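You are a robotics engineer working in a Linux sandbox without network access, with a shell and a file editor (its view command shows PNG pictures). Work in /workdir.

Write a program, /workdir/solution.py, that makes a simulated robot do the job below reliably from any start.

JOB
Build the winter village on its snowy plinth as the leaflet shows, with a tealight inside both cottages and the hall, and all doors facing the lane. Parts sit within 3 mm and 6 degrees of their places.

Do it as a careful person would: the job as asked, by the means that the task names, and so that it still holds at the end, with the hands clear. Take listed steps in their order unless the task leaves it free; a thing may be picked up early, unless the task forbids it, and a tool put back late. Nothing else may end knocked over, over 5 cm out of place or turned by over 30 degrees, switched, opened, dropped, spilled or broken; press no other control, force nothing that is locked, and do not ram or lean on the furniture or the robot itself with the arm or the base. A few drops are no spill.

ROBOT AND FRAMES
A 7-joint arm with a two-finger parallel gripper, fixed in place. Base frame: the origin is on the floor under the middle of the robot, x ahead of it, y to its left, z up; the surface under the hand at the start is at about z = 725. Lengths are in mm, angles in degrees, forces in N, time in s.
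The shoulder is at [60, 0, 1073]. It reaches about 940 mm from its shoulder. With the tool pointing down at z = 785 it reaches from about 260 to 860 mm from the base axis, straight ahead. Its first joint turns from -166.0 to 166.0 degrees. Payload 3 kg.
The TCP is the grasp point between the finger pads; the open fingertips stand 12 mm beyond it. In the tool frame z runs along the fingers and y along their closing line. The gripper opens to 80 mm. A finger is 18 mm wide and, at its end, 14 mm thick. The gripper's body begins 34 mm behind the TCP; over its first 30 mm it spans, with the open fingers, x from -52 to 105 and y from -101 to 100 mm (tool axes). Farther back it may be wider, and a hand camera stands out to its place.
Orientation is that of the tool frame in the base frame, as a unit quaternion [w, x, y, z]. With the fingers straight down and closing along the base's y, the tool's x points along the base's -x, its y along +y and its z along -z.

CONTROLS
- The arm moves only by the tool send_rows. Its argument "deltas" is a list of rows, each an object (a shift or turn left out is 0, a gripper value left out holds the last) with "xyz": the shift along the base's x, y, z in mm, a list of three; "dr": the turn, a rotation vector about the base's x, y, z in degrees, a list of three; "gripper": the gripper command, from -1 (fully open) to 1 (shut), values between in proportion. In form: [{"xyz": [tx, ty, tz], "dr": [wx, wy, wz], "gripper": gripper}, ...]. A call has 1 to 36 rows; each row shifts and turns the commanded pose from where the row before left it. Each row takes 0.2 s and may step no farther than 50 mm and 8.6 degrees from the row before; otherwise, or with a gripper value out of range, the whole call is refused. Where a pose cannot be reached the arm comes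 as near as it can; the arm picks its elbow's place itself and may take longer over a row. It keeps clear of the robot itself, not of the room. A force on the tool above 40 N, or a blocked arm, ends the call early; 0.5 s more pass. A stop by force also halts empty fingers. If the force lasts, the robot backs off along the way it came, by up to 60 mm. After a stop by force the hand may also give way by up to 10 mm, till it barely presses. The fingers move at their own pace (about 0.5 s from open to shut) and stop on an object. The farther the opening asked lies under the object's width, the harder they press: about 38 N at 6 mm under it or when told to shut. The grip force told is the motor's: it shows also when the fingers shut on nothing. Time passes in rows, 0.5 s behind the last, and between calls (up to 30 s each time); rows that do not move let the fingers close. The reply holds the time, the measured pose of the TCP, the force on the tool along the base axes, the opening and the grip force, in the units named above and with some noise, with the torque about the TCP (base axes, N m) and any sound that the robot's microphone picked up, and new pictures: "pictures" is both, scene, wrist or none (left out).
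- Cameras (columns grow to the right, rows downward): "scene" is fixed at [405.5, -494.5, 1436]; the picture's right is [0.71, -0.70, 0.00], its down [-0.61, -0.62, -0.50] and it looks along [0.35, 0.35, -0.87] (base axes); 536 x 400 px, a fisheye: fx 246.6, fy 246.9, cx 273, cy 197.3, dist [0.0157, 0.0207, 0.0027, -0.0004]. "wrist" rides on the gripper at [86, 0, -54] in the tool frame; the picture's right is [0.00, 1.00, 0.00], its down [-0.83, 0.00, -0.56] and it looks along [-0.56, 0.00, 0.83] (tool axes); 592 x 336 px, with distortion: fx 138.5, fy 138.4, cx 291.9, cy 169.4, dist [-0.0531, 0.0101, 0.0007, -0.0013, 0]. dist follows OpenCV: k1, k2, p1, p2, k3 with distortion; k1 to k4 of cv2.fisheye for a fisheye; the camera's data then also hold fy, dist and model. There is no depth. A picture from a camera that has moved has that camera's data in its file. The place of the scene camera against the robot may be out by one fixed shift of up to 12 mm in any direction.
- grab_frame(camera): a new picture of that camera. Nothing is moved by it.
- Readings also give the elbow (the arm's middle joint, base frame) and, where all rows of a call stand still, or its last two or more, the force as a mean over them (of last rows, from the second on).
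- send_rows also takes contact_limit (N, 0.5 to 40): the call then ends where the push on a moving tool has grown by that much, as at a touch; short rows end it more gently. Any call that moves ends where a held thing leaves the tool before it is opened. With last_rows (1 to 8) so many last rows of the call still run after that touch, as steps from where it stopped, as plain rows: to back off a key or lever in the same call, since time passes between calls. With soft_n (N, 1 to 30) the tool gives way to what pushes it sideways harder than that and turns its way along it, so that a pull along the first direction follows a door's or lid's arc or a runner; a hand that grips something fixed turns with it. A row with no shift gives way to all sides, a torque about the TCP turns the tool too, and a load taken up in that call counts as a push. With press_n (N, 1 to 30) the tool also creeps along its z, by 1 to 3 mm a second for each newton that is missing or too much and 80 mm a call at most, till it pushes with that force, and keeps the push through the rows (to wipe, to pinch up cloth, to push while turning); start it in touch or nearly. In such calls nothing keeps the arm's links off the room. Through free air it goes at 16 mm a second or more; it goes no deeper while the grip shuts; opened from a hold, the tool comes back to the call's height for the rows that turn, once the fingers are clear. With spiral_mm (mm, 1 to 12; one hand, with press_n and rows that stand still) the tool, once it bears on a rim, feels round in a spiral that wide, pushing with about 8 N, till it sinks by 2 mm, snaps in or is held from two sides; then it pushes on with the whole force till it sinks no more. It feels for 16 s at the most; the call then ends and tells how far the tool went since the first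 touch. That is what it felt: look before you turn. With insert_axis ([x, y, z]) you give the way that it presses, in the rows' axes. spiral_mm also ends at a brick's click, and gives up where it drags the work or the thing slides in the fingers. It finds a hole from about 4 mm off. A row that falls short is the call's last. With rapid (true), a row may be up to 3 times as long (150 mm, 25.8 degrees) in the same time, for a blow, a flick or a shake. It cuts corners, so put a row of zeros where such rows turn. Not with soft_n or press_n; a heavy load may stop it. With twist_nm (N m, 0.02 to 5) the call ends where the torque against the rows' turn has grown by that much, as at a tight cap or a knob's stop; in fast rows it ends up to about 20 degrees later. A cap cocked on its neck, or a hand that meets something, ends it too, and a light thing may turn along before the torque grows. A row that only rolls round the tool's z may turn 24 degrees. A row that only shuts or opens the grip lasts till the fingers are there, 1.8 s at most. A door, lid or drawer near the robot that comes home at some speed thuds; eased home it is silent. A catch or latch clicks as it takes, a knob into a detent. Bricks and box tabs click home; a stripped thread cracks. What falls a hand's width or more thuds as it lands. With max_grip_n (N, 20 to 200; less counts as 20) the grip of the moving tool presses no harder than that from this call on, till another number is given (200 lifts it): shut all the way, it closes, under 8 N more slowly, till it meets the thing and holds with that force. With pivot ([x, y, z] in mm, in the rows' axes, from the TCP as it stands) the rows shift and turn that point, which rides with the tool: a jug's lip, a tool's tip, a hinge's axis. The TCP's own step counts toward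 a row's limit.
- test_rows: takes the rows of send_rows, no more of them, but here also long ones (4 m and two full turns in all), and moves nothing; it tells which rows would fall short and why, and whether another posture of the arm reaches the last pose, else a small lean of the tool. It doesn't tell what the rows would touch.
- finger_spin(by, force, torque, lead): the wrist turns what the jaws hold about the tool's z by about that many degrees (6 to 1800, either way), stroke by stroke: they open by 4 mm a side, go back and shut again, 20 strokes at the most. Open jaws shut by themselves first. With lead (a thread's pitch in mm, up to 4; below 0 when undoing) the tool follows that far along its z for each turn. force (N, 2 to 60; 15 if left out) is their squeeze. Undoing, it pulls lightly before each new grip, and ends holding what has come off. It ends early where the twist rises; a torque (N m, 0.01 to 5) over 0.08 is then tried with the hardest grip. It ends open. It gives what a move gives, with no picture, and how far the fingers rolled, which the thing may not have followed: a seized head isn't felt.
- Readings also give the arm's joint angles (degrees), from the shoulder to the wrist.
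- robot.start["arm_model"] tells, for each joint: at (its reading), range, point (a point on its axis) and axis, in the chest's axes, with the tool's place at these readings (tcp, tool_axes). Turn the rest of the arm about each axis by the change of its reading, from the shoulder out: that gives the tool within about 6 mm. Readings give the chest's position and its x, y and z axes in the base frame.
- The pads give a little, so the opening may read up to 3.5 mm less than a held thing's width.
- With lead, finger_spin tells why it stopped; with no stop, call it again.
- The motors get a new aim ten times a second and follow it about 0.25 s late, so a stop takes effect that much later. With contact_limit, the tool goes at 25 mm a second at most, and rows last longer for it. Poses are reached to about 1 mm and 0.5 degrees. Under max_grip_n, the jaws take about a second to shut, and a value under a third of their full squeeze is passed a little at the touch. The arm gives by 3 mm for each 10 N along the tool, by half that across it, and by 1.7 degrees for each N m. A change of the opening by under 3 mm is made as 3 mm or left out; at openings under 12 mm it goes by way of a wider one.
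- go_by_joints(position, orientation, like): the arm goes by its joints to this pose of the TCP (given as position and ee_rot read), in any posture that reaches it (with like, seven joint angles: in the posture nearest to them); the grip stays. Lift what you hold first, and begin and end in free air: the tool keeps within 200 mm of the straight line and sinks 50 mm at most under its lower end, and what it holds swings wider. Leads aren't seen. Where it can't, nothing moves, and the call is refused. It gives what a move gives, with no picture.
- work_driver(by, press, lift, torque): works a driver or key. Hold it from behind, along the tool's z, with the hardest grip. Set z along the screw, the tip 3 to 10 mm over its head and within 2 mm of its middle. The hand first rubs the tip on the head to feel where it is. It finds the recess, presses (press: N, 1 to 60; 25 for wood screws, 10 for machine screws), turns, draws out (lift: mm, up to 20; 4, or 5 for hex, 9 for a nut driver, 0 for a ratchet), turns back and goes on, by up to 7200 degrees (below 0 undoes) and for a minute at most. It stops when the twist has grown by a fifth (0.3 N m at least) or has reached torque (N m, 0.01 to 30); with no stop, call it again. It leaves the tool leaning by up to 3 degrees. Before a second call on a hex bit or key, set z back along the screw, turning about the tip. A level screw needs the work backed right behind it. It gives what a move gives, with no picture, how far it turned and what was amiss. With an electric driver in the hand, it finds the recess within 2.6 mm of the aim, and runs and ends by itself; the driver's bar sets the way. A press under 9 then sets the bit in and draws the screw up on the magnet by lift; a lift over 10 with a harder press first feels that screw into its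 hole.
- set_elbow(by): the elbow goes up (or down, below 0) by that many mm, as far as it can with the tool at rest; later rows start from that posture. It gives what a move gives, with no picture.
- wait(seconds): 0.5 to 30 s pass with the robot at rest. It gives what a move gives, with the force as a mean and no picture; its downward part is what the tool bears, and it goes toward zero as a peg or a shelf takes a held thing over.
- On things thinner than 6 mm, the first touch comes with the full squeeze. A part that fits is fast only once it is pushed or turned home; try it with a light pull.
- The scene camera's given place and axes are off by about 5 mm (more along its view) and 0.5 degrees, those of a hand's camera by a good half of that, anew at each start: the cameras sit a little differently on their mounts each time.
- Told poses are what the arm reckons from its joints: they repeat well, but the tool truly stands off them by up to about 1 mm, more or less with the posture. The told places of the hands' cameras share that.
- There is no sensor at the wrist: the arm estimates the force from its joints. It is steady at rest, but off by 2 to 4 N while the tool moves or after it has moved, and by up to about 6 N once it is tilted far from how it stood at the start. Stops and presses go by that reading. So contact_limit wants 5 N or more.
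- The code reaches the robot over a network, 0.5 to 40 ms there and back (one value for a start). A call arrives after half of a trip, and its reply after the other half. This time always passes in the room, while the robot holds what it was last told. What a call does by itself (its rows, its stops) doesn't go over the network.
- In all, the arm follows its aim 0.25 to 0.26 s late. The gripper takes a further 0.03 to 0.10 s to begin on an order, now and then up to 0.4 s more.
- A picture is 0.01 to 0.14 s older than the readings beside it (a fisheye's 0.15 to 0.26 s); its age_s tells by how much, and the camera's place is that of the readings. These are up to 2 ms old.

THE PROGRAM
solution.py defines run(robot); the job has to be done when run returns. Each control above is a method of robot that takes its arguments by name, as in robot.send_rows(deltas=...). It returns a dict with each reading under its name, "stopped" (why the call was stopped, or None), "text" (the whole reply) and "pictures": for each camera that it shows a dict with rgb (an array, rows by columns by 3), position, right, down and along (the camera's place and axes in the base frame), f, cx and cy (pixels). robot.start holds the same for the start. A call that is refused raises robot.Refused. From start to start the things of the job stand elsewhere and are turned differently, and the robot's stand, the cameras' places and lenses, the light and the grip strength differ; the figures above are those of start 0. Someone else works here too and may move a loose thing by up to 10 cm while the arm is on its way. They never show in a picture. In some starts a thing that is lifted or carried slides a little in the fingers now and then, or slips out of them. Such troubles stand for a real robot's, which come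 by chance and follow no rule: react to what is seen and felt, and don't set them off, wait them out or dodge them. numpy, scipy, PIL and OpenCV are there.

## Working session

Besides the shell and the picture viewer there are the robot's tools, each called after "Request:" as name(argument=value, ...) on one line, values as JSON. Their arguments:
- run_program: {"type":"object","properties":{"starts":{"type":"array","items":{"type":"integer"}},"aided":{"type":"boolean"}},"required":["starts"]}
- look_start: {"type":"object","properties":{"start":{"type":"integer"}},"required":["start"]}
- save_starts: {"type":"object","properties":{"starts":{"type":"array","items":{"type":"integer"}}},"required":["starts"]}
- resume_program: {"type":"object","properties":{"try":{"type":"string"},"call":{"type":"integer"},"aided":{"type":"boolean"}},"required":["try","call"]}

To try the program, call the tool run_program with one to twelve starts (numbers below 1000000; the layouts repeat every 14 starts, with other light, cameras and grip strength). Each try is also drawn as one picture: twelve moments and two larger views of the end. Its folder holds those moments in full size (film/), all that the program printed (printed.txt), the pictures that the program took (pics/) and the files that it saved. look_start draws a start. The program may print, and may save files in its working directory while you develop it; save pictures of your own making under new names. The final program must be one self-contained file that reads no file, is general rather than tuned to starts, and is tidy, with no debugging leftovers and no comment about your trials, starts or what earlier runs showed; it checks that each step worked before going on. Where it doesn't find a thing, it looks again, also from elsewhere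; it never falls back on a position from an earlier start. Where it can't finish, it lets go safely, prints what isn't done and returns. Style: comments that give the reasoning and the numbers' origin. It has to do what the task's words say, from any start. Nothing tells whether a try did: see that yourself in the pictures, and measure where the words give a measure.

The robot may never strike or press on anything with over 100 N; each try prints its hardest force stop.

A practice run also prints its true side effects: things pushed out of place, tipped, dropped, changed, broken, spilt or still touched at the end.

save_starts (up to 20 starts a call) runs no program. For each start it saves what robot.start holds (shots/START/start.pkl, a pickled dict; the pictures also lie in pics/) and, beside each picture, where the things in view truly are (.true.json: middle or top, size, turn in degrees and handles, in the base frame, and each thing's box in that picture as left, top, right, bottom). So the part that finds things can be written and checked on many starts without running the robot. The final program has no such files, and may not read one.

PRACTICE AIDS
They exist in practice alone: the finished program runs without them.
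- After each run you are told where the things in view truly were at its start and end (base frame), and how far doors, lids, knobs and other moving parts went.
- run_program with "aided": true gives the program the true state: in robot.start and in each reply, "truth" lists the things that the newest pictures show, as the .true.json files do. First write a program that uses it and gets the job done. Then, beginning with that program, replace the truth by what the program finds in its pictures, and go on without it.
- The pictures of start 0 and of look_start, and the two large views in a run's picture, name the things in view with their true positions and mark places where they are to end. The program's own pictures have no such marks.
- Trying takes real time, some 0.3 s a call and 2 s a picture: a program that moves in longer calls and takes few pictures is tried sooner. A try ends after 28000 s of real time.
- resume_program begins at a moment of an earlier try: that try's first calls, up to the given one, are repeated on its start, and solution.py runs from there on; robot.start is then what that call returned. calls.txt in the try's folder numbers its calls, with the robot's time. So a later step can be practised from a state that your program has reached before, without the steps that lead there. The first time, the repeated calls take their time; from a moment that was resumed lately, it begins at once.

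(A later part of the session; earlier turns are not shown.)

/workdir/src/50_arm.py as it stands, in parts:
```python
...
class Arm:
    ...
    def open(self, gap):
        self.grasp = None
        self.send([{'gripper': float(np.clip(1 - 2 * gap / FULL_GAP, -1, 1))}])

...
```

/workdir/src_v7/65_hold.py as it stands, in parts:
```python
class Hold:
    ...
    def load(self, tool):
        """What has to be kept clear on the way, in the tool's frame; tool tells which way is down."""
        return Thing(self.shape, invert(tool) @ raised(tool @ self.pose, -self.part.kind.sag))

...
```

```bash
cd /workdir; cat src/50_arm.py src/65_hold.py
```

```text
# ----------------------------------------------------------------------------------------- arm

FOREARM = 60.0          # half the thickness of the arm's links
TOUCH = 6.0             # N; the force reading wanders by up to 4 while the tool moves


class Kinematics:
    """The arm's model, to tell what it reaches and to choose postures with the elbow up."""

    def __init__(self, start):
        model = start['arm_model']
        chest, axes = np.array(start['chest position']), np.array(start['chest axes'])
        self.zero = np.array(model['at'])
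        self.low, self.high = np.array(model['range']).T
        self.points = chest + np.array(model['point']) @ axes
        self.axes = np.array(model['axis']) @ axes
        self.tool = frame(chest + np.array(model['tcp']) @ axes)
        self.tool[:3, :3] = Rotation.from_matrix((np.array(model['tool_axes']) @ axes).T).as_matrix()
        self.shoulder = self.points[0]

    def forward(self, joints):
        """The TCP's pose, and a point and the direction of each joint's axis."""
        turns = Rotation.from_rotvec(self.axes * np.radians(joints - self.zero)[:, None]).as_matrix()
        moved, points, axes = np.eye(4), [], []
        for turn, point, axis in zip(turns, self.points, self.axes):
            points.append(carry(moved, point))
            axes.append(moved[:3, :3] @ axis)
            moved[:3, 3] += moved[:3, :3] @ (point - turn @ point)
            moved[:3, :3] = moved[:3, :3] @ turn
        return moved @ self.tool, np.array(points), np.array(axes)

    def forearm(self, joints):
        """The middles of balls that make up the forearm; each is FOREARM in radius."""
        _, points, axes = self.forward(joints)
        spine = np.linspace(points[3], points[5], 8)
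        # At the wrist, the sixth joint's housing stands out 130 mm to one side.
        return np.vstack([spine, spine[4:] + np.outer((30, 55, 65, 72), axes[5])])

    def azimuth(self, point):
        return np.degrees(np.arctan2(point[1] - self.shoulder[1], point[0] - self.shoulder[0]))

    def posture(self, pose, care=0.5):
        """Joint angles for a pose, inside their ranges by care times their reserve; None if there are none."""
        azimuth, middle = self.azimuth(pose[:3, 3]), (self.low[6] + self.high[6]) / 2
        joints = np.array([azimuth, 30, 0, 115, 0, 35, middle + wrap(azimuth - yaw_of(pose) - middle)])
        step = np.ones(7)
        for _ in range(30):
            tool, points, axes = self.forward(joints)
            # 300 mm of shift weigh as much as a radian of turn.
            miss = step_between(tool, pose) * np.repeat([1 / 300, np.pi / 180], 3)
            if np.abs(miss).max() < 0.002 and abs(step[2]) < 0.5:
                # Under 40 degrees at the elbow the arm is as good as stretched.
                return joints if joints[3] > 20 + 20 * care else None
            rates = np.vstack([np.cross(axes, tool[:3, 3] - points).T / 300, axes.T])
            inverse = rates.T @ np.linalg.inv(rates @ rates.T + 1e-3 * np.eye(6))
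            # The spare freedom draws the third joint towards zero, where the elbow is highest.
            pull = -0.3 * np.radians(joints) * (np.arange(7) == 2)
            step = np.degrees(inverse @ (miss - rates @ pull) + pull)
            joints = np.clip(joints + step * min(1, 25 / (np.abs(step).max() + 1e-9)),
                             self.low + care * JOINT_RESERVE, self.high - care * JOINT_RESERVE)
        return None


class Setback(Exception):
    """An attempt went wrong; the message tells how."""


class Arm:
    """Moves, grips and takes pictures."""

    def __init__(self, robot):
        self.robot, self.reply = robot, robot.start
        self.kinematics, self.camera = Kinematics(robot.start), Camera(robot.start)
        self.aim = self.pose        # the commanded pose, from which rows count
        self.grasp = None           # the opening at which the fingers hold a part

    @property
    def pose(self):
        return told_pose(self.reply)

    @property
    def gap(self):
        return self.reply['finger_gap']

    def note(self, reply, aim):
        """Takes in the reply to a call that was to end at aim; tells whether it did."""
        self.reply = reply
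        arrived = not reply['stopped'] and 'out of reach' not in reply['text']
        # Friction keeps the tool within these bounds of its aim, so rounding cannot add up.
        bounds = np.repeat([0.7, 0.4], 3) * arrived
        self.aim = nudge(self.pose, step_between(self.pose, aim).clip(-bounds, bounds))
        # Pads give by up to 3.5 mm; on a thin wall half its width has to do.
        if self.grasp and self.gap < self.grasp - min(4, self.grasp / 2):
            # Fingers that press without being shut still have it by a thinner piece.
            self.grasp = self.gap if self.gap > 2 and reply['finger_force'] > 10 else None
            raise Setback('it slipped in the fingers')
        return arrived

    def send(self, rows, **options):
        """Runs rows until one is stopped or falls short; tells whether all of them ran."""
        for first in range(0, len(rows), 36):
            batch, aim = rows[first:first + 36], self.aim
            for row in batch:
                aim = nudge(aim, np.r_[row.get('xyz', (0, 0, 0)), row.get('dr', (0, 0, 0))])
            if not self.note(self.robot.send_rows(deltas=batch, **options), aim):
                return False
        return True

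    def rows_along(self, poses, pace=45.0):
        """Rows through poses, each of at most pace mm and 8.4 degrees."""
        rows, last = [], self.aim
        for pose in poses:
            step = step_between(last, pose)
            count = int(max(np.linalg.norm(step[:3]) / pace, np.linalg.norm(step[3:]) / 8.4)) + 1
            rows += [{'xyz': list(step[:3] / count), 'dr': list(step[3:] / count)}] * count
            last = pose
        return rows

    def move(self, *poses, pace=45.0, **options):
        """Goes through poses in free air."""
        if not self.send(self.rows_along(poses, pace), **options):
            raise Setback('the hand met something' if self.reply['stopped'] else 'a pose is out of reach')

    def lower(self, pose):
        """Goes gently towards a pose till the hand, or what it holds, touches something."""
        self.send(self.rows_along([pose], pace=2.5), contact_limit=TOUCH)

    def swing(self, pose, joints):
        """Goes to a pose by the joints, in the posture nearest to those given; tells whether there is such a way."""
        try:
            reply = self.robot.go_by_joints(position=list(pose[:3, 3]), like=list(joints),
                                            orientation=list(np.roll(Rotation.from_matrix(pose[:3, :3]).as_quat(), 1)))
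        except self.robot.Refused:
            return False
        if not self.note(reply, pose):
            raise Setback('the arm met something')
        return True

    def raise_elbow(self):
        """Goes back to the usual posture. The tool sways on the way, but only by some 3 mm in steps this small."""
        now, usual = np.array(self.reply['joint angles']), self.kinematics.posture(self.aim)
        if usual is not None:
            for joints in np.linspace(now, usual, int(np.abs(usual - now).max() / 15) + 2)[1:]:
                self.swing(self.aim, joints)

    def follow(self, route):
        """Goes along a route in free air, stretch by stretch."""
        # A pose that stands twice makes a still row, in which the lagging arm turns the corner.
        route = [route[0], *route]
        for stretch in np.array_split(route, len(route) // 16 + 1):
            arrived = self.send(self.rows_along(stretch))
            if self.reply['stopped']:
                raise Setback('the hand met something')
            # Rows let the elbow drift aside till joints run out.
            if not arrived or abs(self.reply['joint angles'][2]) > 20:
                self.raise_elbow()
            if not arrived:
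                raise Setback('a pose is out of reach')

    def open(self, gap):
        self.grasp = None
        self.send([{'gripper': float(np.clip(1 - 2 * gap / FULL_GAP, -1, 1))}])

    def shut(self, width):
        """Takes hold of something that is so wide."""
        # Under a limit, though it is above their squeeze, the jaws close slowly. A stop by force halts them.
        if not self.send([{'gripper': 1.0}], max_grip_n=60) or self.reply['finger_force'] < 10:
            raise Setback('the fingers met something as they shut')
        if not max(width - 4.5, width / 2) < self.gap < width + 2:
            raise Setback(f'the fingers stop at {self.gap:.0f} mm, not at {width}')
        self.grasp = self.gap

    def look(self):
        """A picture at rest: the still row outlasts the picture's age."""
        self.send([{}], pictures='wrist')
        return View(self.camera, self.reply)


class Hold:
    """A part in the hand. The lines on it, as they looked when the fingers had shut, tell if it slides."""

    def __init__(self, part, view, width):
        self.part, self.width = part, width
        self.shape = part.shape     # all that the part may cover
        # The pads have centred the part; measuring it all the same cancels the camera's own error.
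        fit(part, [view], [0.01, 0.7, 0.01, 0.01, 0.01, 0.01], reaches=(2, 1.3), axes=view.tool[:3, :3])
        self.pose = self.first = invert(view.tool) @ part.pose
        # White on snow, a tealight shows fewer.
        self.least_edges = 0.3 if part.kind is TEALIGHT else 0.45
        eye = carry(invert(part.pose), view.pose[:3, 3])
        skin = np.vstack([solid.skin(0.8) for solid in part.shape.solids])
        # A little outside the surface, the spots take in the outline as well.
        spots = (skin[:, :3] + 0.8 * skin[:, 3:])[(unit(eye - skin[:, :3]) * skin[:, 3:]).sum(axis=1) > -0.1]
        spots = spots[~part.shape.hides(spots, eye, 0) & view.shows(carry(part.pose, spots))]
        pixels = view.project(carry(part.pose, spots))
        lines = sample(view.crests(0), pixels)
        chosen = np.unique((pixels * 1.5).round(), axis=0, return_index=True)[1]
        chosen = chosen[lines[chosen, 0] + lines[chosen, 2] > 0.6]
        chosen = chosen[::len(chosen) // 400 + 1]
        self.spots, self.lines = spots[chosen], lines[chosen] * (1, 2, 1)

    @property
    def is_known(self):
        return self.shape is self.part.shape

    def load(self, tool):
        """What has to be kept clear on the way, in the tool's frame; tool tells which way is down."""
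        return Thing(self.shape, invert(tool) @ raised(tool @ self.pose, -self.part.kind.sag))

    def doubt(self):
        """From now on allows for the part's having swung between the pads, and slid down to their tips."""
        corners = carry(self.pose, self.part.shape.cloud(10))
        lowest = corners + (0, 0, 12 - corners[:, 2].min())
        swept = [carry(frame(pitch=pitch), corners) for pitch in range(-90, 91, 30)]
        self.shape = Shape([(None, carry(invert(self.pose), np.vstack([lowest, *swept])))], spacing=10)

    def follow(self, view):
        """Notes how the part has slid and pitched between the pads."""
        if len(self.spots) < 20 or not self.is_known:
            return
        down, ahead, pitch = np.array(list(itertools.product(
            np.arange(-1, 18.1, 0.5), np.arange(-2, 2.1, 1), np.arange(-18, 18.1, 1.5)))).T
        closing = view.tool[:3, 1]
        steps = np.c_[np.outer(down, (0, 0, -1)) + np.outer(ahead, np.cross(closing, (0, 0, 1))),
                      np.outer(pitch, closing)]
        poses = np.r_[[view.tool @ self.pose], nudge(view.tool, steps) @ self.first]
        lines = sample(view.crests(0), view.project(carry_all(poses, self.spots)))
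        fits = (lines * self.lines).sum(axis=2).mean(axis=1)
        # The background differs from the first picture's, so a slide has to fit clearly better.
        doubts = 0.02 + 0.004 * np.abs(down) + 0.02 * np.abs(ahead) + 0.1 * ramp(np.abs(pitch), 0, 4.5)
        best = np.argmax(fits - np.r_[0, doubts])
        # Lines that have stayed in place mostly fit by over 0.3. Else, about half of the edges have to be found.
        trial = Thing(self.part.kind, poses[best])
        if (best or fits[best] < 0.3) and fit(trial, [view], [1] * 6, reaches=(4, 3, 2, 1.3)) < self.least_edges:
            raise Setback('it has turned in the fingers')
        self.part.pose, self.pose = poses[best], invert(view.tool) @ poses[best]
```

```bash
cd /workdir; cat > mg.py <<'E'
import sys, json, glob, cv2, numpy as np
run, a, b = sys.argv[1], int(sys.argv[2]), int(sys.argv[3])
mode = sys.argv[4] if len(sys.argv) > 4 else 'w'
ims = []
for f in sorted(glob.glob(f'runs/{run}/pics/*_wrist.png')):
    n = int(f.split('/')[-1].split('_')[0])
    if a <= n <= b:
        im = cv2.imread(f); j = json.load(open(f[:-3] + 'json'))
        if mode == 'w': im = cv2.resize(im[:290, 136:456], None, fx=1.25, fy=1.25)
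        elif mode == 'n': im = cv2.resize(im[110:280, 200:390], None, fx=2.2, fy=2.2)
        cv2.putText(im, f"{n} {np.round(j['position']).astype(int).tolist()}", (3, 14), 0, 0.5, (0, 255, 255), 1)
        ims.append(im)
cols = 4 if mode != 'f' else 3
while len(ims) % cols: ims.append(np.zeros_like(ims[0]))
cv2.imwrite('v/a.png', np.vstack([np.hstack(ims[i:i + cols]) for i in range(0, len(ims), cols)]))
E
python mg.py 039_start100 264 310 w
```

```text
(no output)
```

View /workdir/v/a.png

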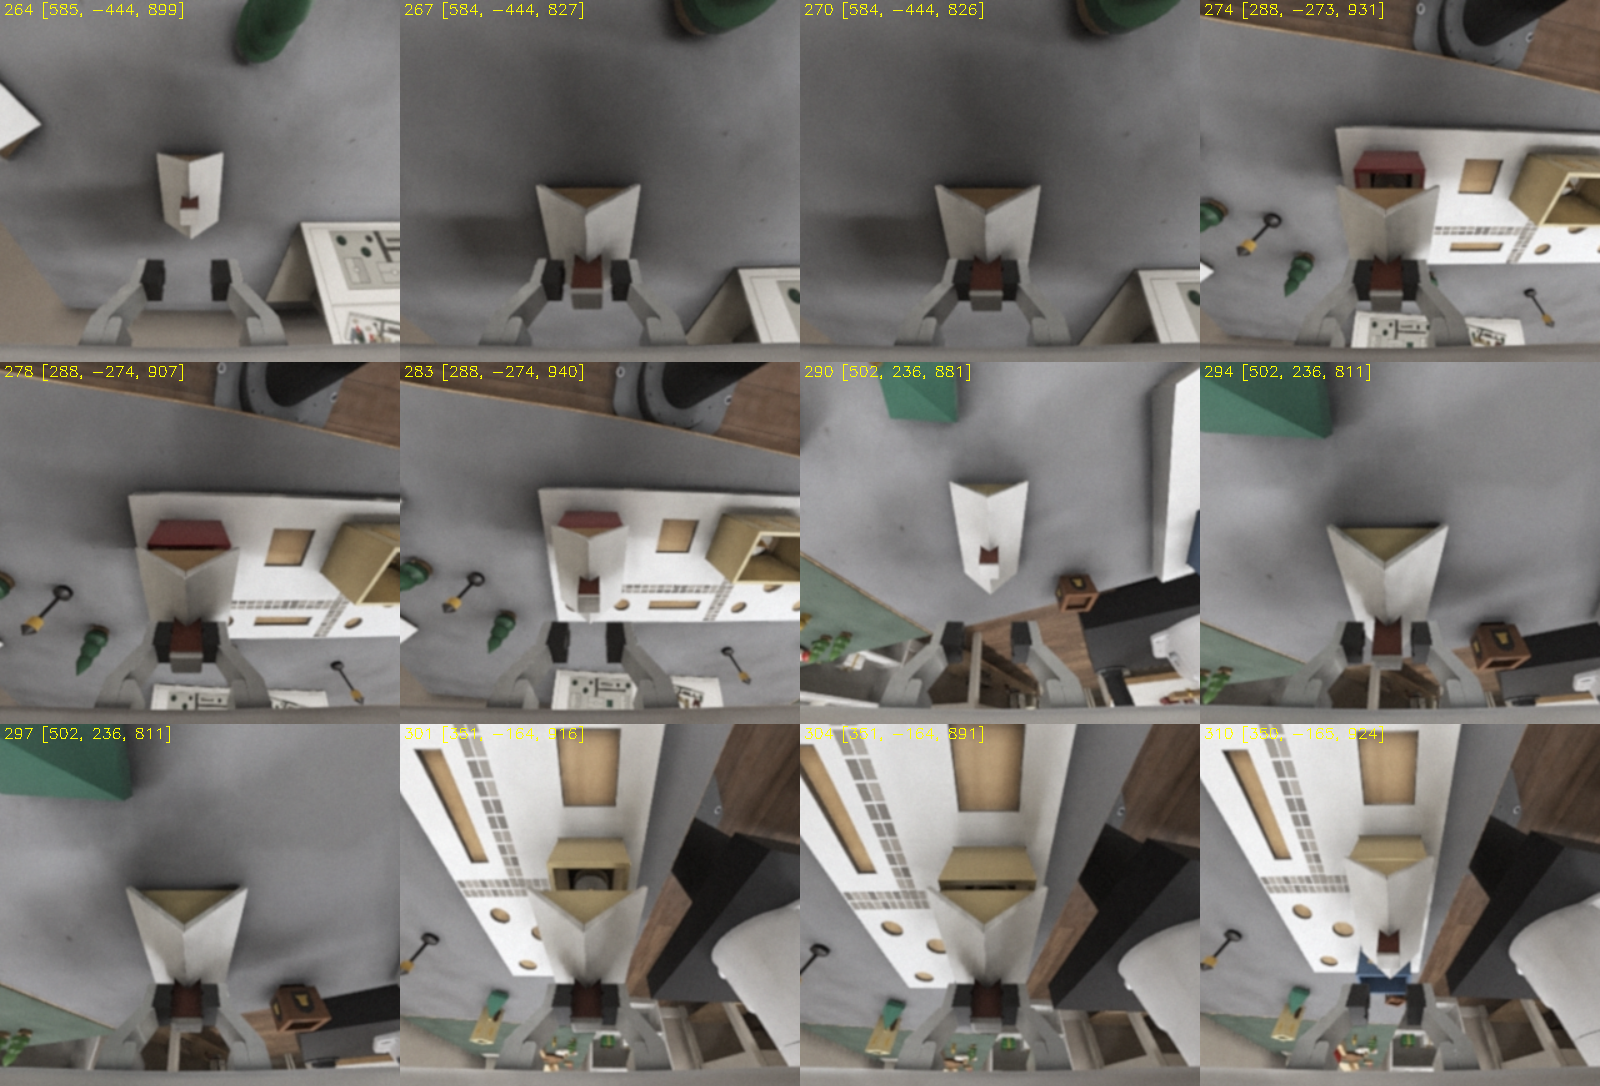

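```bash
cd /workdir; python mg.py 039_start100 340 410 w; awk '$1>=330 && $1<=412' runs/039_start100/calls.txt | tr '\n' ';' | sed 's/ s send_rows//g'
```

```text
330 560.2;331 561.0;332 561.8;333 562.9;334 565.6;335 566.3;336 567.1;337 568.1;338 568.8;339 576.2;340 579.8;341 580.5;342 581.3;343 586.6;344 587.4;345 588.1;346 591.0;347 592.0;348 593.5;349 594.5;350 597.1;351 599.5;352 600.6 s go_by_joints;353 601.7 s go_by_joints;354 602.4;355 603.2;356 606.8;357 607.6;358 608.3;359 611.8;360 612.9 s go_by_joints;361 614.0 s go_by_joints;362 614.8;363 615.5;364 619.2;365 619.9;366 620.6;367 640.3;368 643.1;369 643.8;370 644.8;371 645.5;372 646.5;373 649.2;374 650.0;375 650.7;376 652.2;377 652.9;378 657.3;379 658.0;380 658.8;381 659.7;382 660.5;383 661.2;384 662.2;385 664.0;386 664.9;387 666.3;388 667.0;389 668.7;390 671.4;391 673.7;392 674.4;393 675.2;394 678.8;395 679.6;396 680.3;397 683.7;398 684.5;399 685.2;400 688.9;401 689.9 s go_by_joints;402 690.9 s go_by_joints;403 691.9 s go_by_joints;404 692.6;405 693.4;406 708.3;407 709.5;408 710.2;409 711.0;410 714.5;411 715.3;412 716.0;
```

View /workdir/v/a.png

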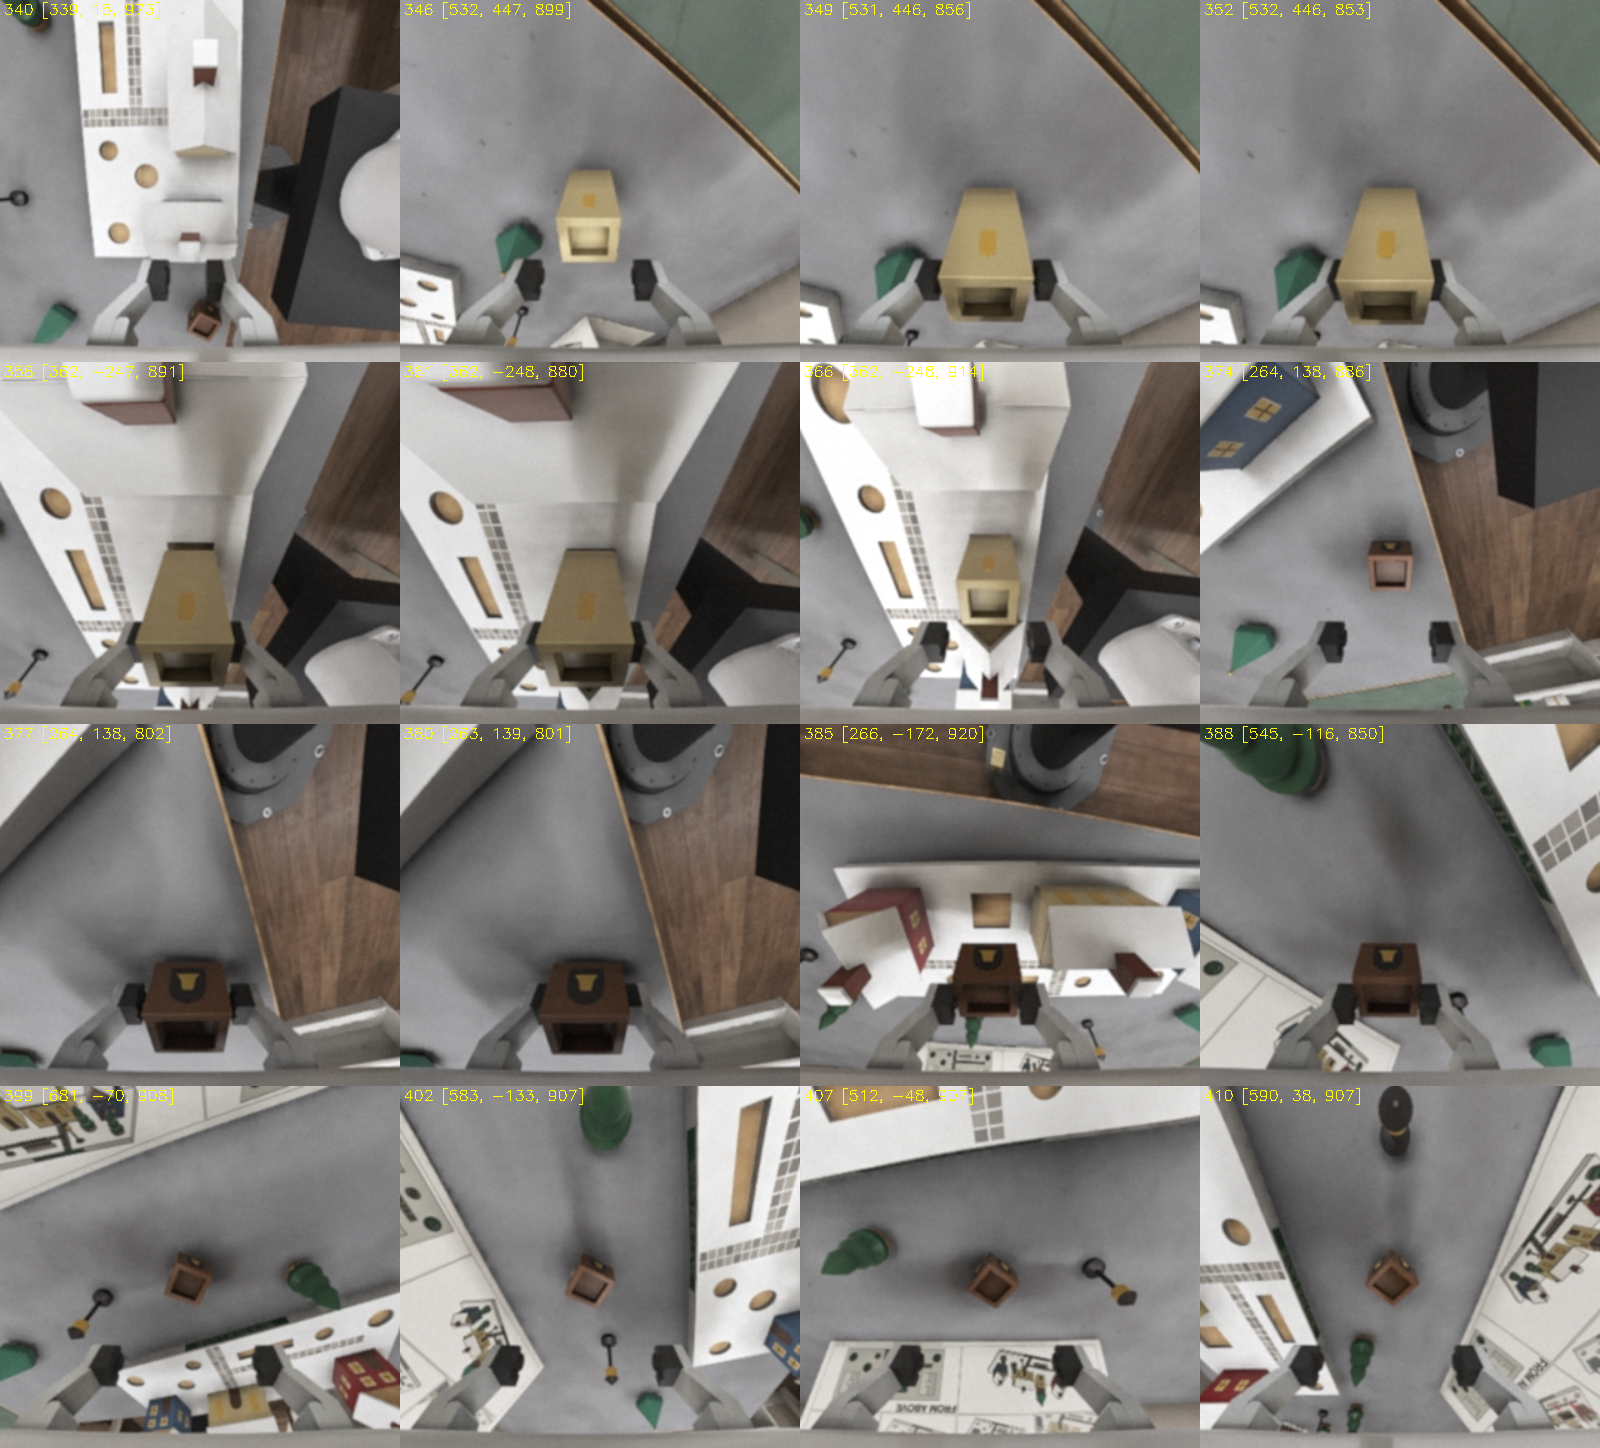

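```bash
cd /workdir; cat src/70_scene.py; cat x_resume.py | head -60; cat mk.py
```

```text
# ---------------------------------------------------------------------------- keeping an eye on

SURE_EDGES = 0.6        # of a part's edges, 0.4 to 0.9 are found where it is, and up to 0.5 where it is not
DOOR_SHOWS = 0.45       # about halfway between a plain wall's sign and a front's
FOUND = 0.55            # a found part makes 0.7 to 1.3; the best of many wrong poses up to 0.5
SWEEP_TURNS = (0, 60, -25)      # of the hand, so that each sweep sees the table from other sides
OVERHEAD = 325.0        # the TCP's height over the table from which it clears the leaflet


class Scene:
    """Keeps track of where everything is, and takes the hand round it."""

    def __init__(self, arm):
        self.arm = arm
        self.table = self.plinth = self.planner = self.hold = None
        self.loose, self.built = [], {}
        self.lost = []          # parts that have left their last known pose
        self.unfound = []       # those, and the ones sought in vain: they may still be about where they were
        self.strayed = set()    # parts that were found again, and may be upside down
        self.sightings = {}     # for each loose part, views of it since it last moved
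        self.sweeps = collections.defaultdict(lambda: iter(SWEEP_TURNS))    # those left for each kind
        self.chance = np.random.default_rng(0)

    @property
    def things(self):
        return [self.plinth, *self.table.leaflet, *self.built.values(), *self.loose]

    def others(self, part):
        return [thing for thing in self.things if thing is not part]

    @property
    def level(self):
        return self.plinth.pose[2, 3]

    @property
    def unknown_height(self):
        """How high a part may stand that is not accounted for."""
        return max([0] + [PLINTH_TOP + 2 * kind.shape.size for kind in self.missing()])

    @property
    def floor(self):
        """Loose parts may be moved, so the empty hand keeps over the tallest of them wherever it stands."""
        return self.level + max(40, self.unknown_height, *(part.shape.high[2] for part in self.loose))

    def seat(self, step):
        if step.on:
            support = self.seated(STEP_NAMED[step.on])
            return raised(support.pose, support.shape.high[2] - step.kind.depth)
        return self.plinth.pose @ frame([step.x, step.y, PLINTH_TOP - step.kind.depth])

    def seated(self, step):
        """A step's part as it stands, or else as it will."""
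        return self.built.get(step.name) or Thing(step.kind, self.seat(step))

    def open_steps(self):
        """The steps that are not done and have something to stand on."""
        return [step for step in STEPS if step.name not in self.built and (step.on is None or step.on in self.built)]

    def village(self, steps):
        """All but the loose parts, as it will be after some steps."""
        return [self.plinth, *self.table.leaflet,
                *(self.seated(step) for step in STEPS if step in steps or step.name in self.built)]

    def village_before(self, kind):
        """All but the loose parts, as it will be when the last part of a kind has its turn."""
        turns = [index for index, step in enumerate(STEPS) if step.kind is kind and step.name not in self.built]
        return self.village(STEPS[:max(turns, default=0)])

    def shut_in_by(self, step):
        """The parts for other steps that the hand could no longer take after this one."""
        village = self.village([step])
        return [part for part in self.loose
                if part.kind is not step.kind and stands(part) and not self.planner.can_take(part, village)]

    def add(self, part, views=()):
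        self.loose.append(part)
        self.sightings[part] = list(views)
        self.unfound = [other for other in self.unfound if other is not part and other.kind in self.missing()]

    def remove(self, part):
        self.loose = [other for other in self.loose if other is not part]
        self.built = {name: other for name, other in self.built.items() if other is not part}
        self.sightings.pop(part, None)

    def stack(self, part):
        """A part and what is built on it, from the top down."""
        above = [self.built[step.name] for step in STEPS if step.name in self.built and self.built.get(step.on) is part]
        return [other for upper in above for other in self.stack(upper)] + [part]

    def lose(self, part):
        """Notes that a part has to be found again, like all that was built on it."""
        for other in self.stack(part):
            self.remove(other)
            self.lost.append(other)
            self.unfound.append(other)

    def hover(self, tool, part):
        """The pose straight over tool in which the hand stands clear above a part and all loose ones."""
        lowest = min(piece.bottom for piece in hand_at(tool, FULL_GAP))
        return raised(tool, max(max(part.top, self.floor) + HEADROOM + 5 - lowest, 0))

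    def travel(self, goal):
        """Takes the hand and what it holds to goal; tells whether there is a way."""
        load = self.hold and self.hold.load(goal)
        floor = self.level + self.unknown_height if load else self.floor
        route = self.planner.route(self.arm.aim, goal, self.arm.gap, self.things + self.unfound, floor, load)
        if route:
            self.arm.follow(route)
            self.arm.move(goal, contact_limit=2 * TOUCH)
        return bool(route)

    def look(self):
        view = self.arm.look()
        for part in self.loose:
            if part.distance_to(view.tool[:3, 3]) < 200:
                self.sightings[part] = self.sightings[part][-19:] + [view]
        return view

    def look_from(self, poses):
        """A list with the view from the first of poses that the hand gets to; empty if there is none."""
        for pose in poses:
            if (self.planner.room(pose, self.arm.gap, self.things + self.unfound) > 0.9
                    and self.planner.reaches(pose, self.things) and self.travel(pose)):
                return [self.look()]
        return []

    def look_round(self, point, twists=(-125, -40, 40, 125)):
        """Views of a place from several sides, from as near as is safe."""
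        kinematics, views = self.arm.kinematics, []
        azimuth, radius = kinematics.azimuth(point), np.linalg.norm((point - kinematics.shoulder)[:2])
        for twist in sorted(twists, key=lambda twist: twist * np.sign(-self.planner.twist(self.arm.aim))):
            # Where the place is out of reach, the hand stays nearer to the middle of the arm's range.
            views += self.look_from(
                tool_frame(carry(frame([*kinematics.shoulder[:2], self.floor], azimuth),
                                 [radius + np.clip(550 - radius, -pull, pull), 0, height]),
                           azimuth + twist + self.planner.untwisted)
                for pull in (0, 50, 100, 170, 250) for height in (40, 80, 120, 160))
        return views

    def rise(self):
        """Takes the hand up to where it is clear of everything."""
        if not self.planner or not self.travel(tool_frame([450, 0, TABLE + OVERHEAD], 0)):
            self.arm.move(raised(self.arm.aim, TABLE + OVERHEAD - self.arm.aim[2, 3]))

    def sweep(self, turn):
        """Views of all that the arm reaches: one pass near the robot, one farther out. turn varies them."""
        arm, views = self.arm, []
        self.rise()
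        stops = [(azimuth, 450, turn - 80) for azimuth in range(85, -66, -30)]
        stops += [(azimuth, 600, turn + 90) for azimuth in range(-45, 96, 28)]
        for azimuth, radius, twist in stops:
            place = carry(frame(arm.kinematics.shoulder, azimuth), [radius, 0, 0])
            pose = tool_frame([*place[:2], TABLE + OVERHEAD], azimuth + twist)
            joints = arm.kinematics.posture(pose)
            if joints is not None and arm.swing(pose, joints):
                views.append(arm.look())
        return views

    def survey(self, turn):
        """Finds the plinth, the mat, the leaflet and the parts, and calibrates the camera on the way."""
        self.planner, self.loose = None, []
        views = self.sweep(turn)
        self.plinth = Thing(PLINTH, find_plinth(views, TABLE))
        if fit(self.plinth, views, [8, 8, 1, 0.01, 0.01, 3], reaches=(5, 4, 3, 2, 1.3, 1.3), calibrate=True) < 0.5:
            raise Setback('the plinth is not to be seen')
        self.table = Table(self.plinth, views, self.arm.kinematics.shoulder)
        self.table.measure(views)
        if self.table.find_leaflet(views) < 0.2:
            raise Setback('the leaflet is not to be seen')
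        self.planner = Planner(self.table, self.arm.kinematics)
        self.take_stock([step.kind for step in STEPS], views)
        # Only close views from several sides and leans tell the camera's place from the plinth's.
        for side, twist, lean in ((-1, 170, 0), (-1, 90, -25), (0, 0, -35), (1, -80, -25), (1, -80, 15)):
            spot = carry(frame(self.plinth.pose[:3, 3], yaw_of(self.table.pose)), [110 * side, 0, 160])
            views += self.look_from([tool_frame(spot, self.arm.kinematics.azimuth(spot) + twist, lean)])
        fit(self.plinth, views, [2, 2, 2, 0.01, 0.01, 1], reaches=(3, 2, 1.3, 1.3, 1.3), calibrate=True)
        self.table.pose[2, 3] = self.level
        self.planner = Planner(self.table, self.arm.kinematics)
        for part in self.loose:
            part.pose[2, 3] = self.level
            self.table.merit(part, views, self.things)
        self.take_stock(self.missing(), views)

    def missing(self):
        """The kinds of the parts that are neither built, nor held, nor known to lie somewhere."""
        known = collections.Counter(thing.kind for thing in self.things + ([self.hold.part] if self.hold else []))
        return list((collections.Counter(step.kind for step in STEPS) - known).elements())

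    def take_stock(self, kinds, views):
        """Seeks parts that stand on the mat."""
        for part in self.table.find_parts(kinds, views, self.things):
            self.add(part, views)

    def showing(self, part, views, share=0.5):
        """Those of the views that show such a share of a part from near enough to judge."""
        return [view for view in views if np.linalg.norm(part.middle - view.pose[:3, 3]) < 300
                and in_sight(view, part, self.things) > share]

    def review(self, views):
        """Counts as lost those parts that the views would show if they were still in their place."""
        for part in [*self.built.values(), *self.loose]:
            others, shown = self.others(part), self.showing(part, views)
            if not shown or part in self.lost:
                continue
            trial = Thing(part.kind, part.pose)
            edges = fit(trial, shown, freedom(part, 3, 4), others, reaches=(4, 3, 2, 1.3))
            # With half of the colour's gain added, a part makes over 0.4 and an empty place under 0.15.
            if (edges < SURE_EDGES
                    and edges + Clues(self.table, shown, part.kind, others).colour_gain(trial.pose) / 2 < 0.27):
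                self.lose(part)
            elif edges > 0.5 and trial.distance_to(part.middle) > 3 and part in self.loose:
                part.pose = trial.pose

    def check_seats(self, views):
        """Counts as lost those built parts that stand askew or on the rim of their seat, 7 mm too high."""
        for part in list(self.built.values()):
            others, shown = self.others(part), self.showing(part, views, 0.3)
            if shown and part not in self.lost:
                seated = fit(Thing(part.kind, part.pose), shown, upright(part.kind, 1, 1), others)
                trials = [Thing(part.kind, raised(part.pose, height)) for height in (0, 4)]
                shares = [fit(trial, shown, [3, 3, 3, 6, 6, 2], others, (5, 4, 3, 2, 1.3)) for trial in trials]
                # A free fit takes a seated part's corners up to 4 mm off, but then finds hardly more of its edges.
                if (np.linalg.norm(trials[np.argmax(shares)].corners - part.corners, axis=1).max() > 4.5
                        and max(shares) > seated + 0.09):
                    self.lose(part)

    def seek(self, lost, views, spots):
        """A lost part in the pose that best accounts for the views, and the share of its edges that they show."""
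        spots = spots[self.table.inside(spots) > 0]
        spots[:, 2] = self.table.ground(spots)
        clues = Clues(self.table, views, lost.kind, self.things)
        guesses = [lost.pose] + [self.seat(step) for step in self.open_steps() if step.kind is lost.kind]
        parts = [Thing(lost.kind, pose) for pose in (*guesses, *clues.seek(spots, guesses, self.chance))]
        shares = np.array([fit(part, views, [2, 2, 2, 4, 4, 4], self.things) for part in parts])
        merits = shares * clues.scores(np.array([part.pose for part in parts]))
        # Of poses that fit about alike, the last known one or a seat is the likeliest.
        merits[:len(guesses)] *= 1.3
        best = np.argmax(merits)
        return parts[best], shares[best] + clues.colour_gain(parts[best].pose) / 2

    def settle(self, part, before, views):
        """The pose of the likeliest of a found part's look-alikes, set on its level if it stands."""
        def likelihood(other):
            sign = part.kind.front and door_sign(other, views, self.things) or 0
            return 30 * max(sign - DOOR_SHOWS, 0) + np.trace(other.pose[:3, :3].T @ before.pose[:3, :3])

        part.pose = max(look_alikes(part, upside_down=True), key=likelihood).pose
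        if not part.kind.period:
            x, y, _ = part.pose[:3, 2]
            part.pose = frame(part.pose[:3, 3], np.degrees(np.arctan2(y, x)), tilt_of(part.pose))
        levels = [self.level + height for height in (0, WELL_FLOOR, RECESS_FLOOR, PLINTH_TOP)]
        levels += [self.seat(step)[2, 3] for step in self.open_steps() if step.kind is part.kind]
        level = min(levels, key=lambda level: abs(level - part.pose[2, 3]))
        if tilt_of(part.pose) < 5 and abs(level - part.pose[2, 3]) < 2.5:
            part.pose = frame([*part.middle[:2], level], yaw_of(part.pose))
            fit(part, views, upright(part.kind, 2, 3), self.things)
        return part.pose

    def find_near(self, lost):
        """Looks round the place of a lost part; tells whether it was found."""
        self.arm.open(FULL_GAP)
        hint = lost
        for _ in range(3):
            point, views = hint.middle, self.look_round(hint.middle)
            if not views:
                break
            # What fell may have knocked other parts over.
            self.review(views)
            # A part is moved by 100 mm at most, and seldom bounces farther.
            hint, merit = self.seek(hint, views, point + self.chance.normal(0, 70, (6000, 3)))
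            seen = sum(in_sight(view, hint, self.things) > 0.5 for view in views)
            if merit > FOUND and seen >= 2 and hint.distance_to(point) < 100:
                lost.pose = self.settle(hint, lost, views)
                self.add(lost, views)
                self.strayed.add(lost)
                self.sweeps.pop(lost.kind, None)
                return True
            # What shows only at the edge of the views is looked at from nearer.
            if merit < FOUND / 2 or hint.distance_to(point) < 40:
                break
        return False

    def search(self):
        """Seeks the lost parts, the largest first."""
        while self.lost:
            lost = max(self.lost, key=lambda part: part.shape.size)
            print(f'Seeking the {lost.kind.name}.')
            if not self.find_near(lost):
                self.search_table(lost)
            self.lost.remove(lost)

    def search_table(self, lost):
        """Seeks a part round a place and then on the whole table, each time from other sides."""
        turn = next(self.sweeps[lost.kind], None)
        if turn is None:
            return False
        if self.find_near(lost):
            return True
        spots = grid(self.table.pose, *self.table.size, 6).reshape(-1, 3)
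        return self.find_near(self.seek(lost, self.sweep(turn), spots)[0])

    def facing(self, part, walls):
        """Poses of the tool, not taken yet, with a free view of the front of one of a part's look-alikes."""
        for aside, (back, lean), wall in itertools.product((0, 35, -35), ((50, 0), (0, 0), (-40, 25)), walls):
            tool = (frame([*part.middle[:2], part.top], yaw_of(wall.pose) + aside)
                    @ tool_frame([0, part.shape.low[1] - back, 50], 90, lean))
            hidden = any(other.hides(front_spots(wall), carry(tool, CAMERA_PLACE), 3).any()
                         for other in self.others(part))
            if not hidden and all(np.abs(step_between(tool, view.tool)).max() > 5 for view in self.sightings[part]):
                yield tool

    def find_door(self, part):
        """Turns the pose of a part that stands to where its door is; tells whether it saw enough for that."""
        poses = look_alikes(part, upside_down=part in self.strayed)
        for _ in range(7):
            signs = {pose: door_sign(pose, self.sightings[part], self.others(part)) for pose in poses}
            least = max(DOOR_SHOWS, *((sign or 0) - 0.3 for sign in signs.values()))
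            doors = [pose for pose in poses if (signs[pose] or 0) > least]
            unseen = [pose for pose in poses if signs[pose] is None]
            if len(doors) == 1:
                break
            views = self.look_from(self.facing(part, doors or unseen))
            if not views:
                # Where only one wall cannot be looked at, the door has to be there.
                doors = doors or unseen
                break
            self.review(views)
            if self.lost:
                raise Setback('parts have been moved')
        if len(doors) == 1:
            part.pose = doors[0].pose
        return len(doors) == 1

    def register(self, views, others=()):
        """The correction that takes the built things to where views have them, as the arm stands now."""
        seen = Thing(PLINTH, self.plinth.pose)
        edges = fit(seen, views, [2, 2, 0.8, 0.1, 0.1, 0.4], [*self.others(self.plinth), *others], (4, 2.5, 1.5, 1.3))
        if edges < 0.3:
            self.find_plinth_again(views)
            raise Setback('the plinth was not where it had been')
        # The arm's and the camera's errors account for up to 2 mm. More means that the plinth has been pushed.
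        if np.linalg.norm((seen.corners - self.plinth.corners)[:, :2], axis=1).max() > 2.5:
            self.move_village(frame([*seen.pose[:2, 3], self.level], yaw_of(seen.pose)))
        return seen.pose @ invert(self.plinth.pose)

    def find_plinth_again(self, views):
        """Seeks the plinth from higher up."""
        for _ in range(2):
            self.arm.send(self.arm.rows_along([raised(self.arm.aim, 60)]))
            views = views + [self.arm.look()]
        pose = find_plinth(views, self.level)
        # Houses hide the recesses that tell its front from its back, and nobody turns it round.
        turn = 180 * (abs(wrap(yaw_of(pose) - yaw_of(self.plinth.pose))) > 90)
        trials = [Thing(PLINTH, start) for start in (self.plinth.pose, pose @ frame(yaw=turn))]
        shares = [fit(trial, views, upright(PLINTH, 8, 3), reaches=(5, 4, 3, 2, 1.3)) for trial in trials]
        if max(shares) > 0.25:
            self.move_village(trials[np.argmax(shares)].pose)

    def move_village(self, pose):
        """Notes a new pose of the plinth, which has taken along what is built on it."""
        shift = pose @ invert(self.plinth.pose)
        for thing in (self.plinth, *self.built.values()):
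            thing.pose = shift @ thing.pose

# resume harness: takes the scene from an earlier try's log
import glob,re,ast
def main(b):
    d=glob.glob('/workdir/runs/'+FROM)[0]; f=open(d+'/log.pkl','rb'); st=pickle.load(f); i=0
    while True:
        n,k,r=pickle.load(f); i+=1
        if i>=STATE_AT and k['state']: s=k['state']; break
    K={x.kind.name:x.kind for x in STEPS}; K.update(plinth=PLINTH,leaflet=LEAFLET)
    T=[Thing(K[n],p) for n,p in s['things']]; sc=b.scene
    b.arm.kinematics=Kinematics(st); cam=b.arm.camera=Camera(st)
    cam.mount=nudge(cam.told_mount,np.array(ast.literal_eval(re.search(r'mount (\[.*?\])',open(d+'/debug.txt').read()).group(1))))
    dbg('survey 0 level 0 mount',step_between(cam.told_mount,cam.mount).round(2).tolist())
    t=Table.__new__(Table); t.pose,t.size,t.cast=s['table']; t.plinth=T[0]; t.leaflet=[T[1]]
    sc.table,sc.plinth,sc.planner=t,T[0],Planner(t,b.arm.kinematics); rest=T[2:]
    for step in STEPS:
        if step.on is None or step.on in sc.built:
            m=[x for x in rest if x.kind is step.kind and np.linalg.norm(x.pose[:3,3]-sc.seat(step)[:3,3])<3]
            if m: sc.built[step.name]=m[0]; rest.remove(m[0])
    for x in rest: sc.add(x)
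    for n,p in s['lost']: x=Thing(K[n],p); sc.lost.append(x); sc.unfound.append(x)
    sc.survey=lambda turn:None
    return b.build()
wrapm(Builder,'push',lambda b,r,part:dbg('NOTE push',part.kind.name,r,at()))
_run=run
def run(robot):
    st=pickle.load(open(glob.glob('/workdir/runs/'+FROM)[0]+'/log.pkl','rb'))
    now=dict(robot.start)
    class R:
        start=st; Refused=robot.Refused
        def __getattr__(s,n): return getattr(robot,n)
    _main=globals()['main']
    def main2(b): b.arm.reply=now; b.arm.aim=b.arm.pose; return _main(b)
    globals()['main']=main2
    _run(R())
import sys,glob
files=sorted(glob.glob('/workdir/src/*.py'))
def source(upto='99'): return ''.join(open(f).read() for f in files if f.split('/')[-1][:2]<=upto)
if __name__=='__main__':
    s=source(sys.argv[2] if len(sys.argv)>2 else '99')
    if len(sys.argv)>1 and sys.argv[1]!='-': s+='\n\n'+open(sys.argv[1]).read()
    open('/workdir/solution.py','w').write(s)
```

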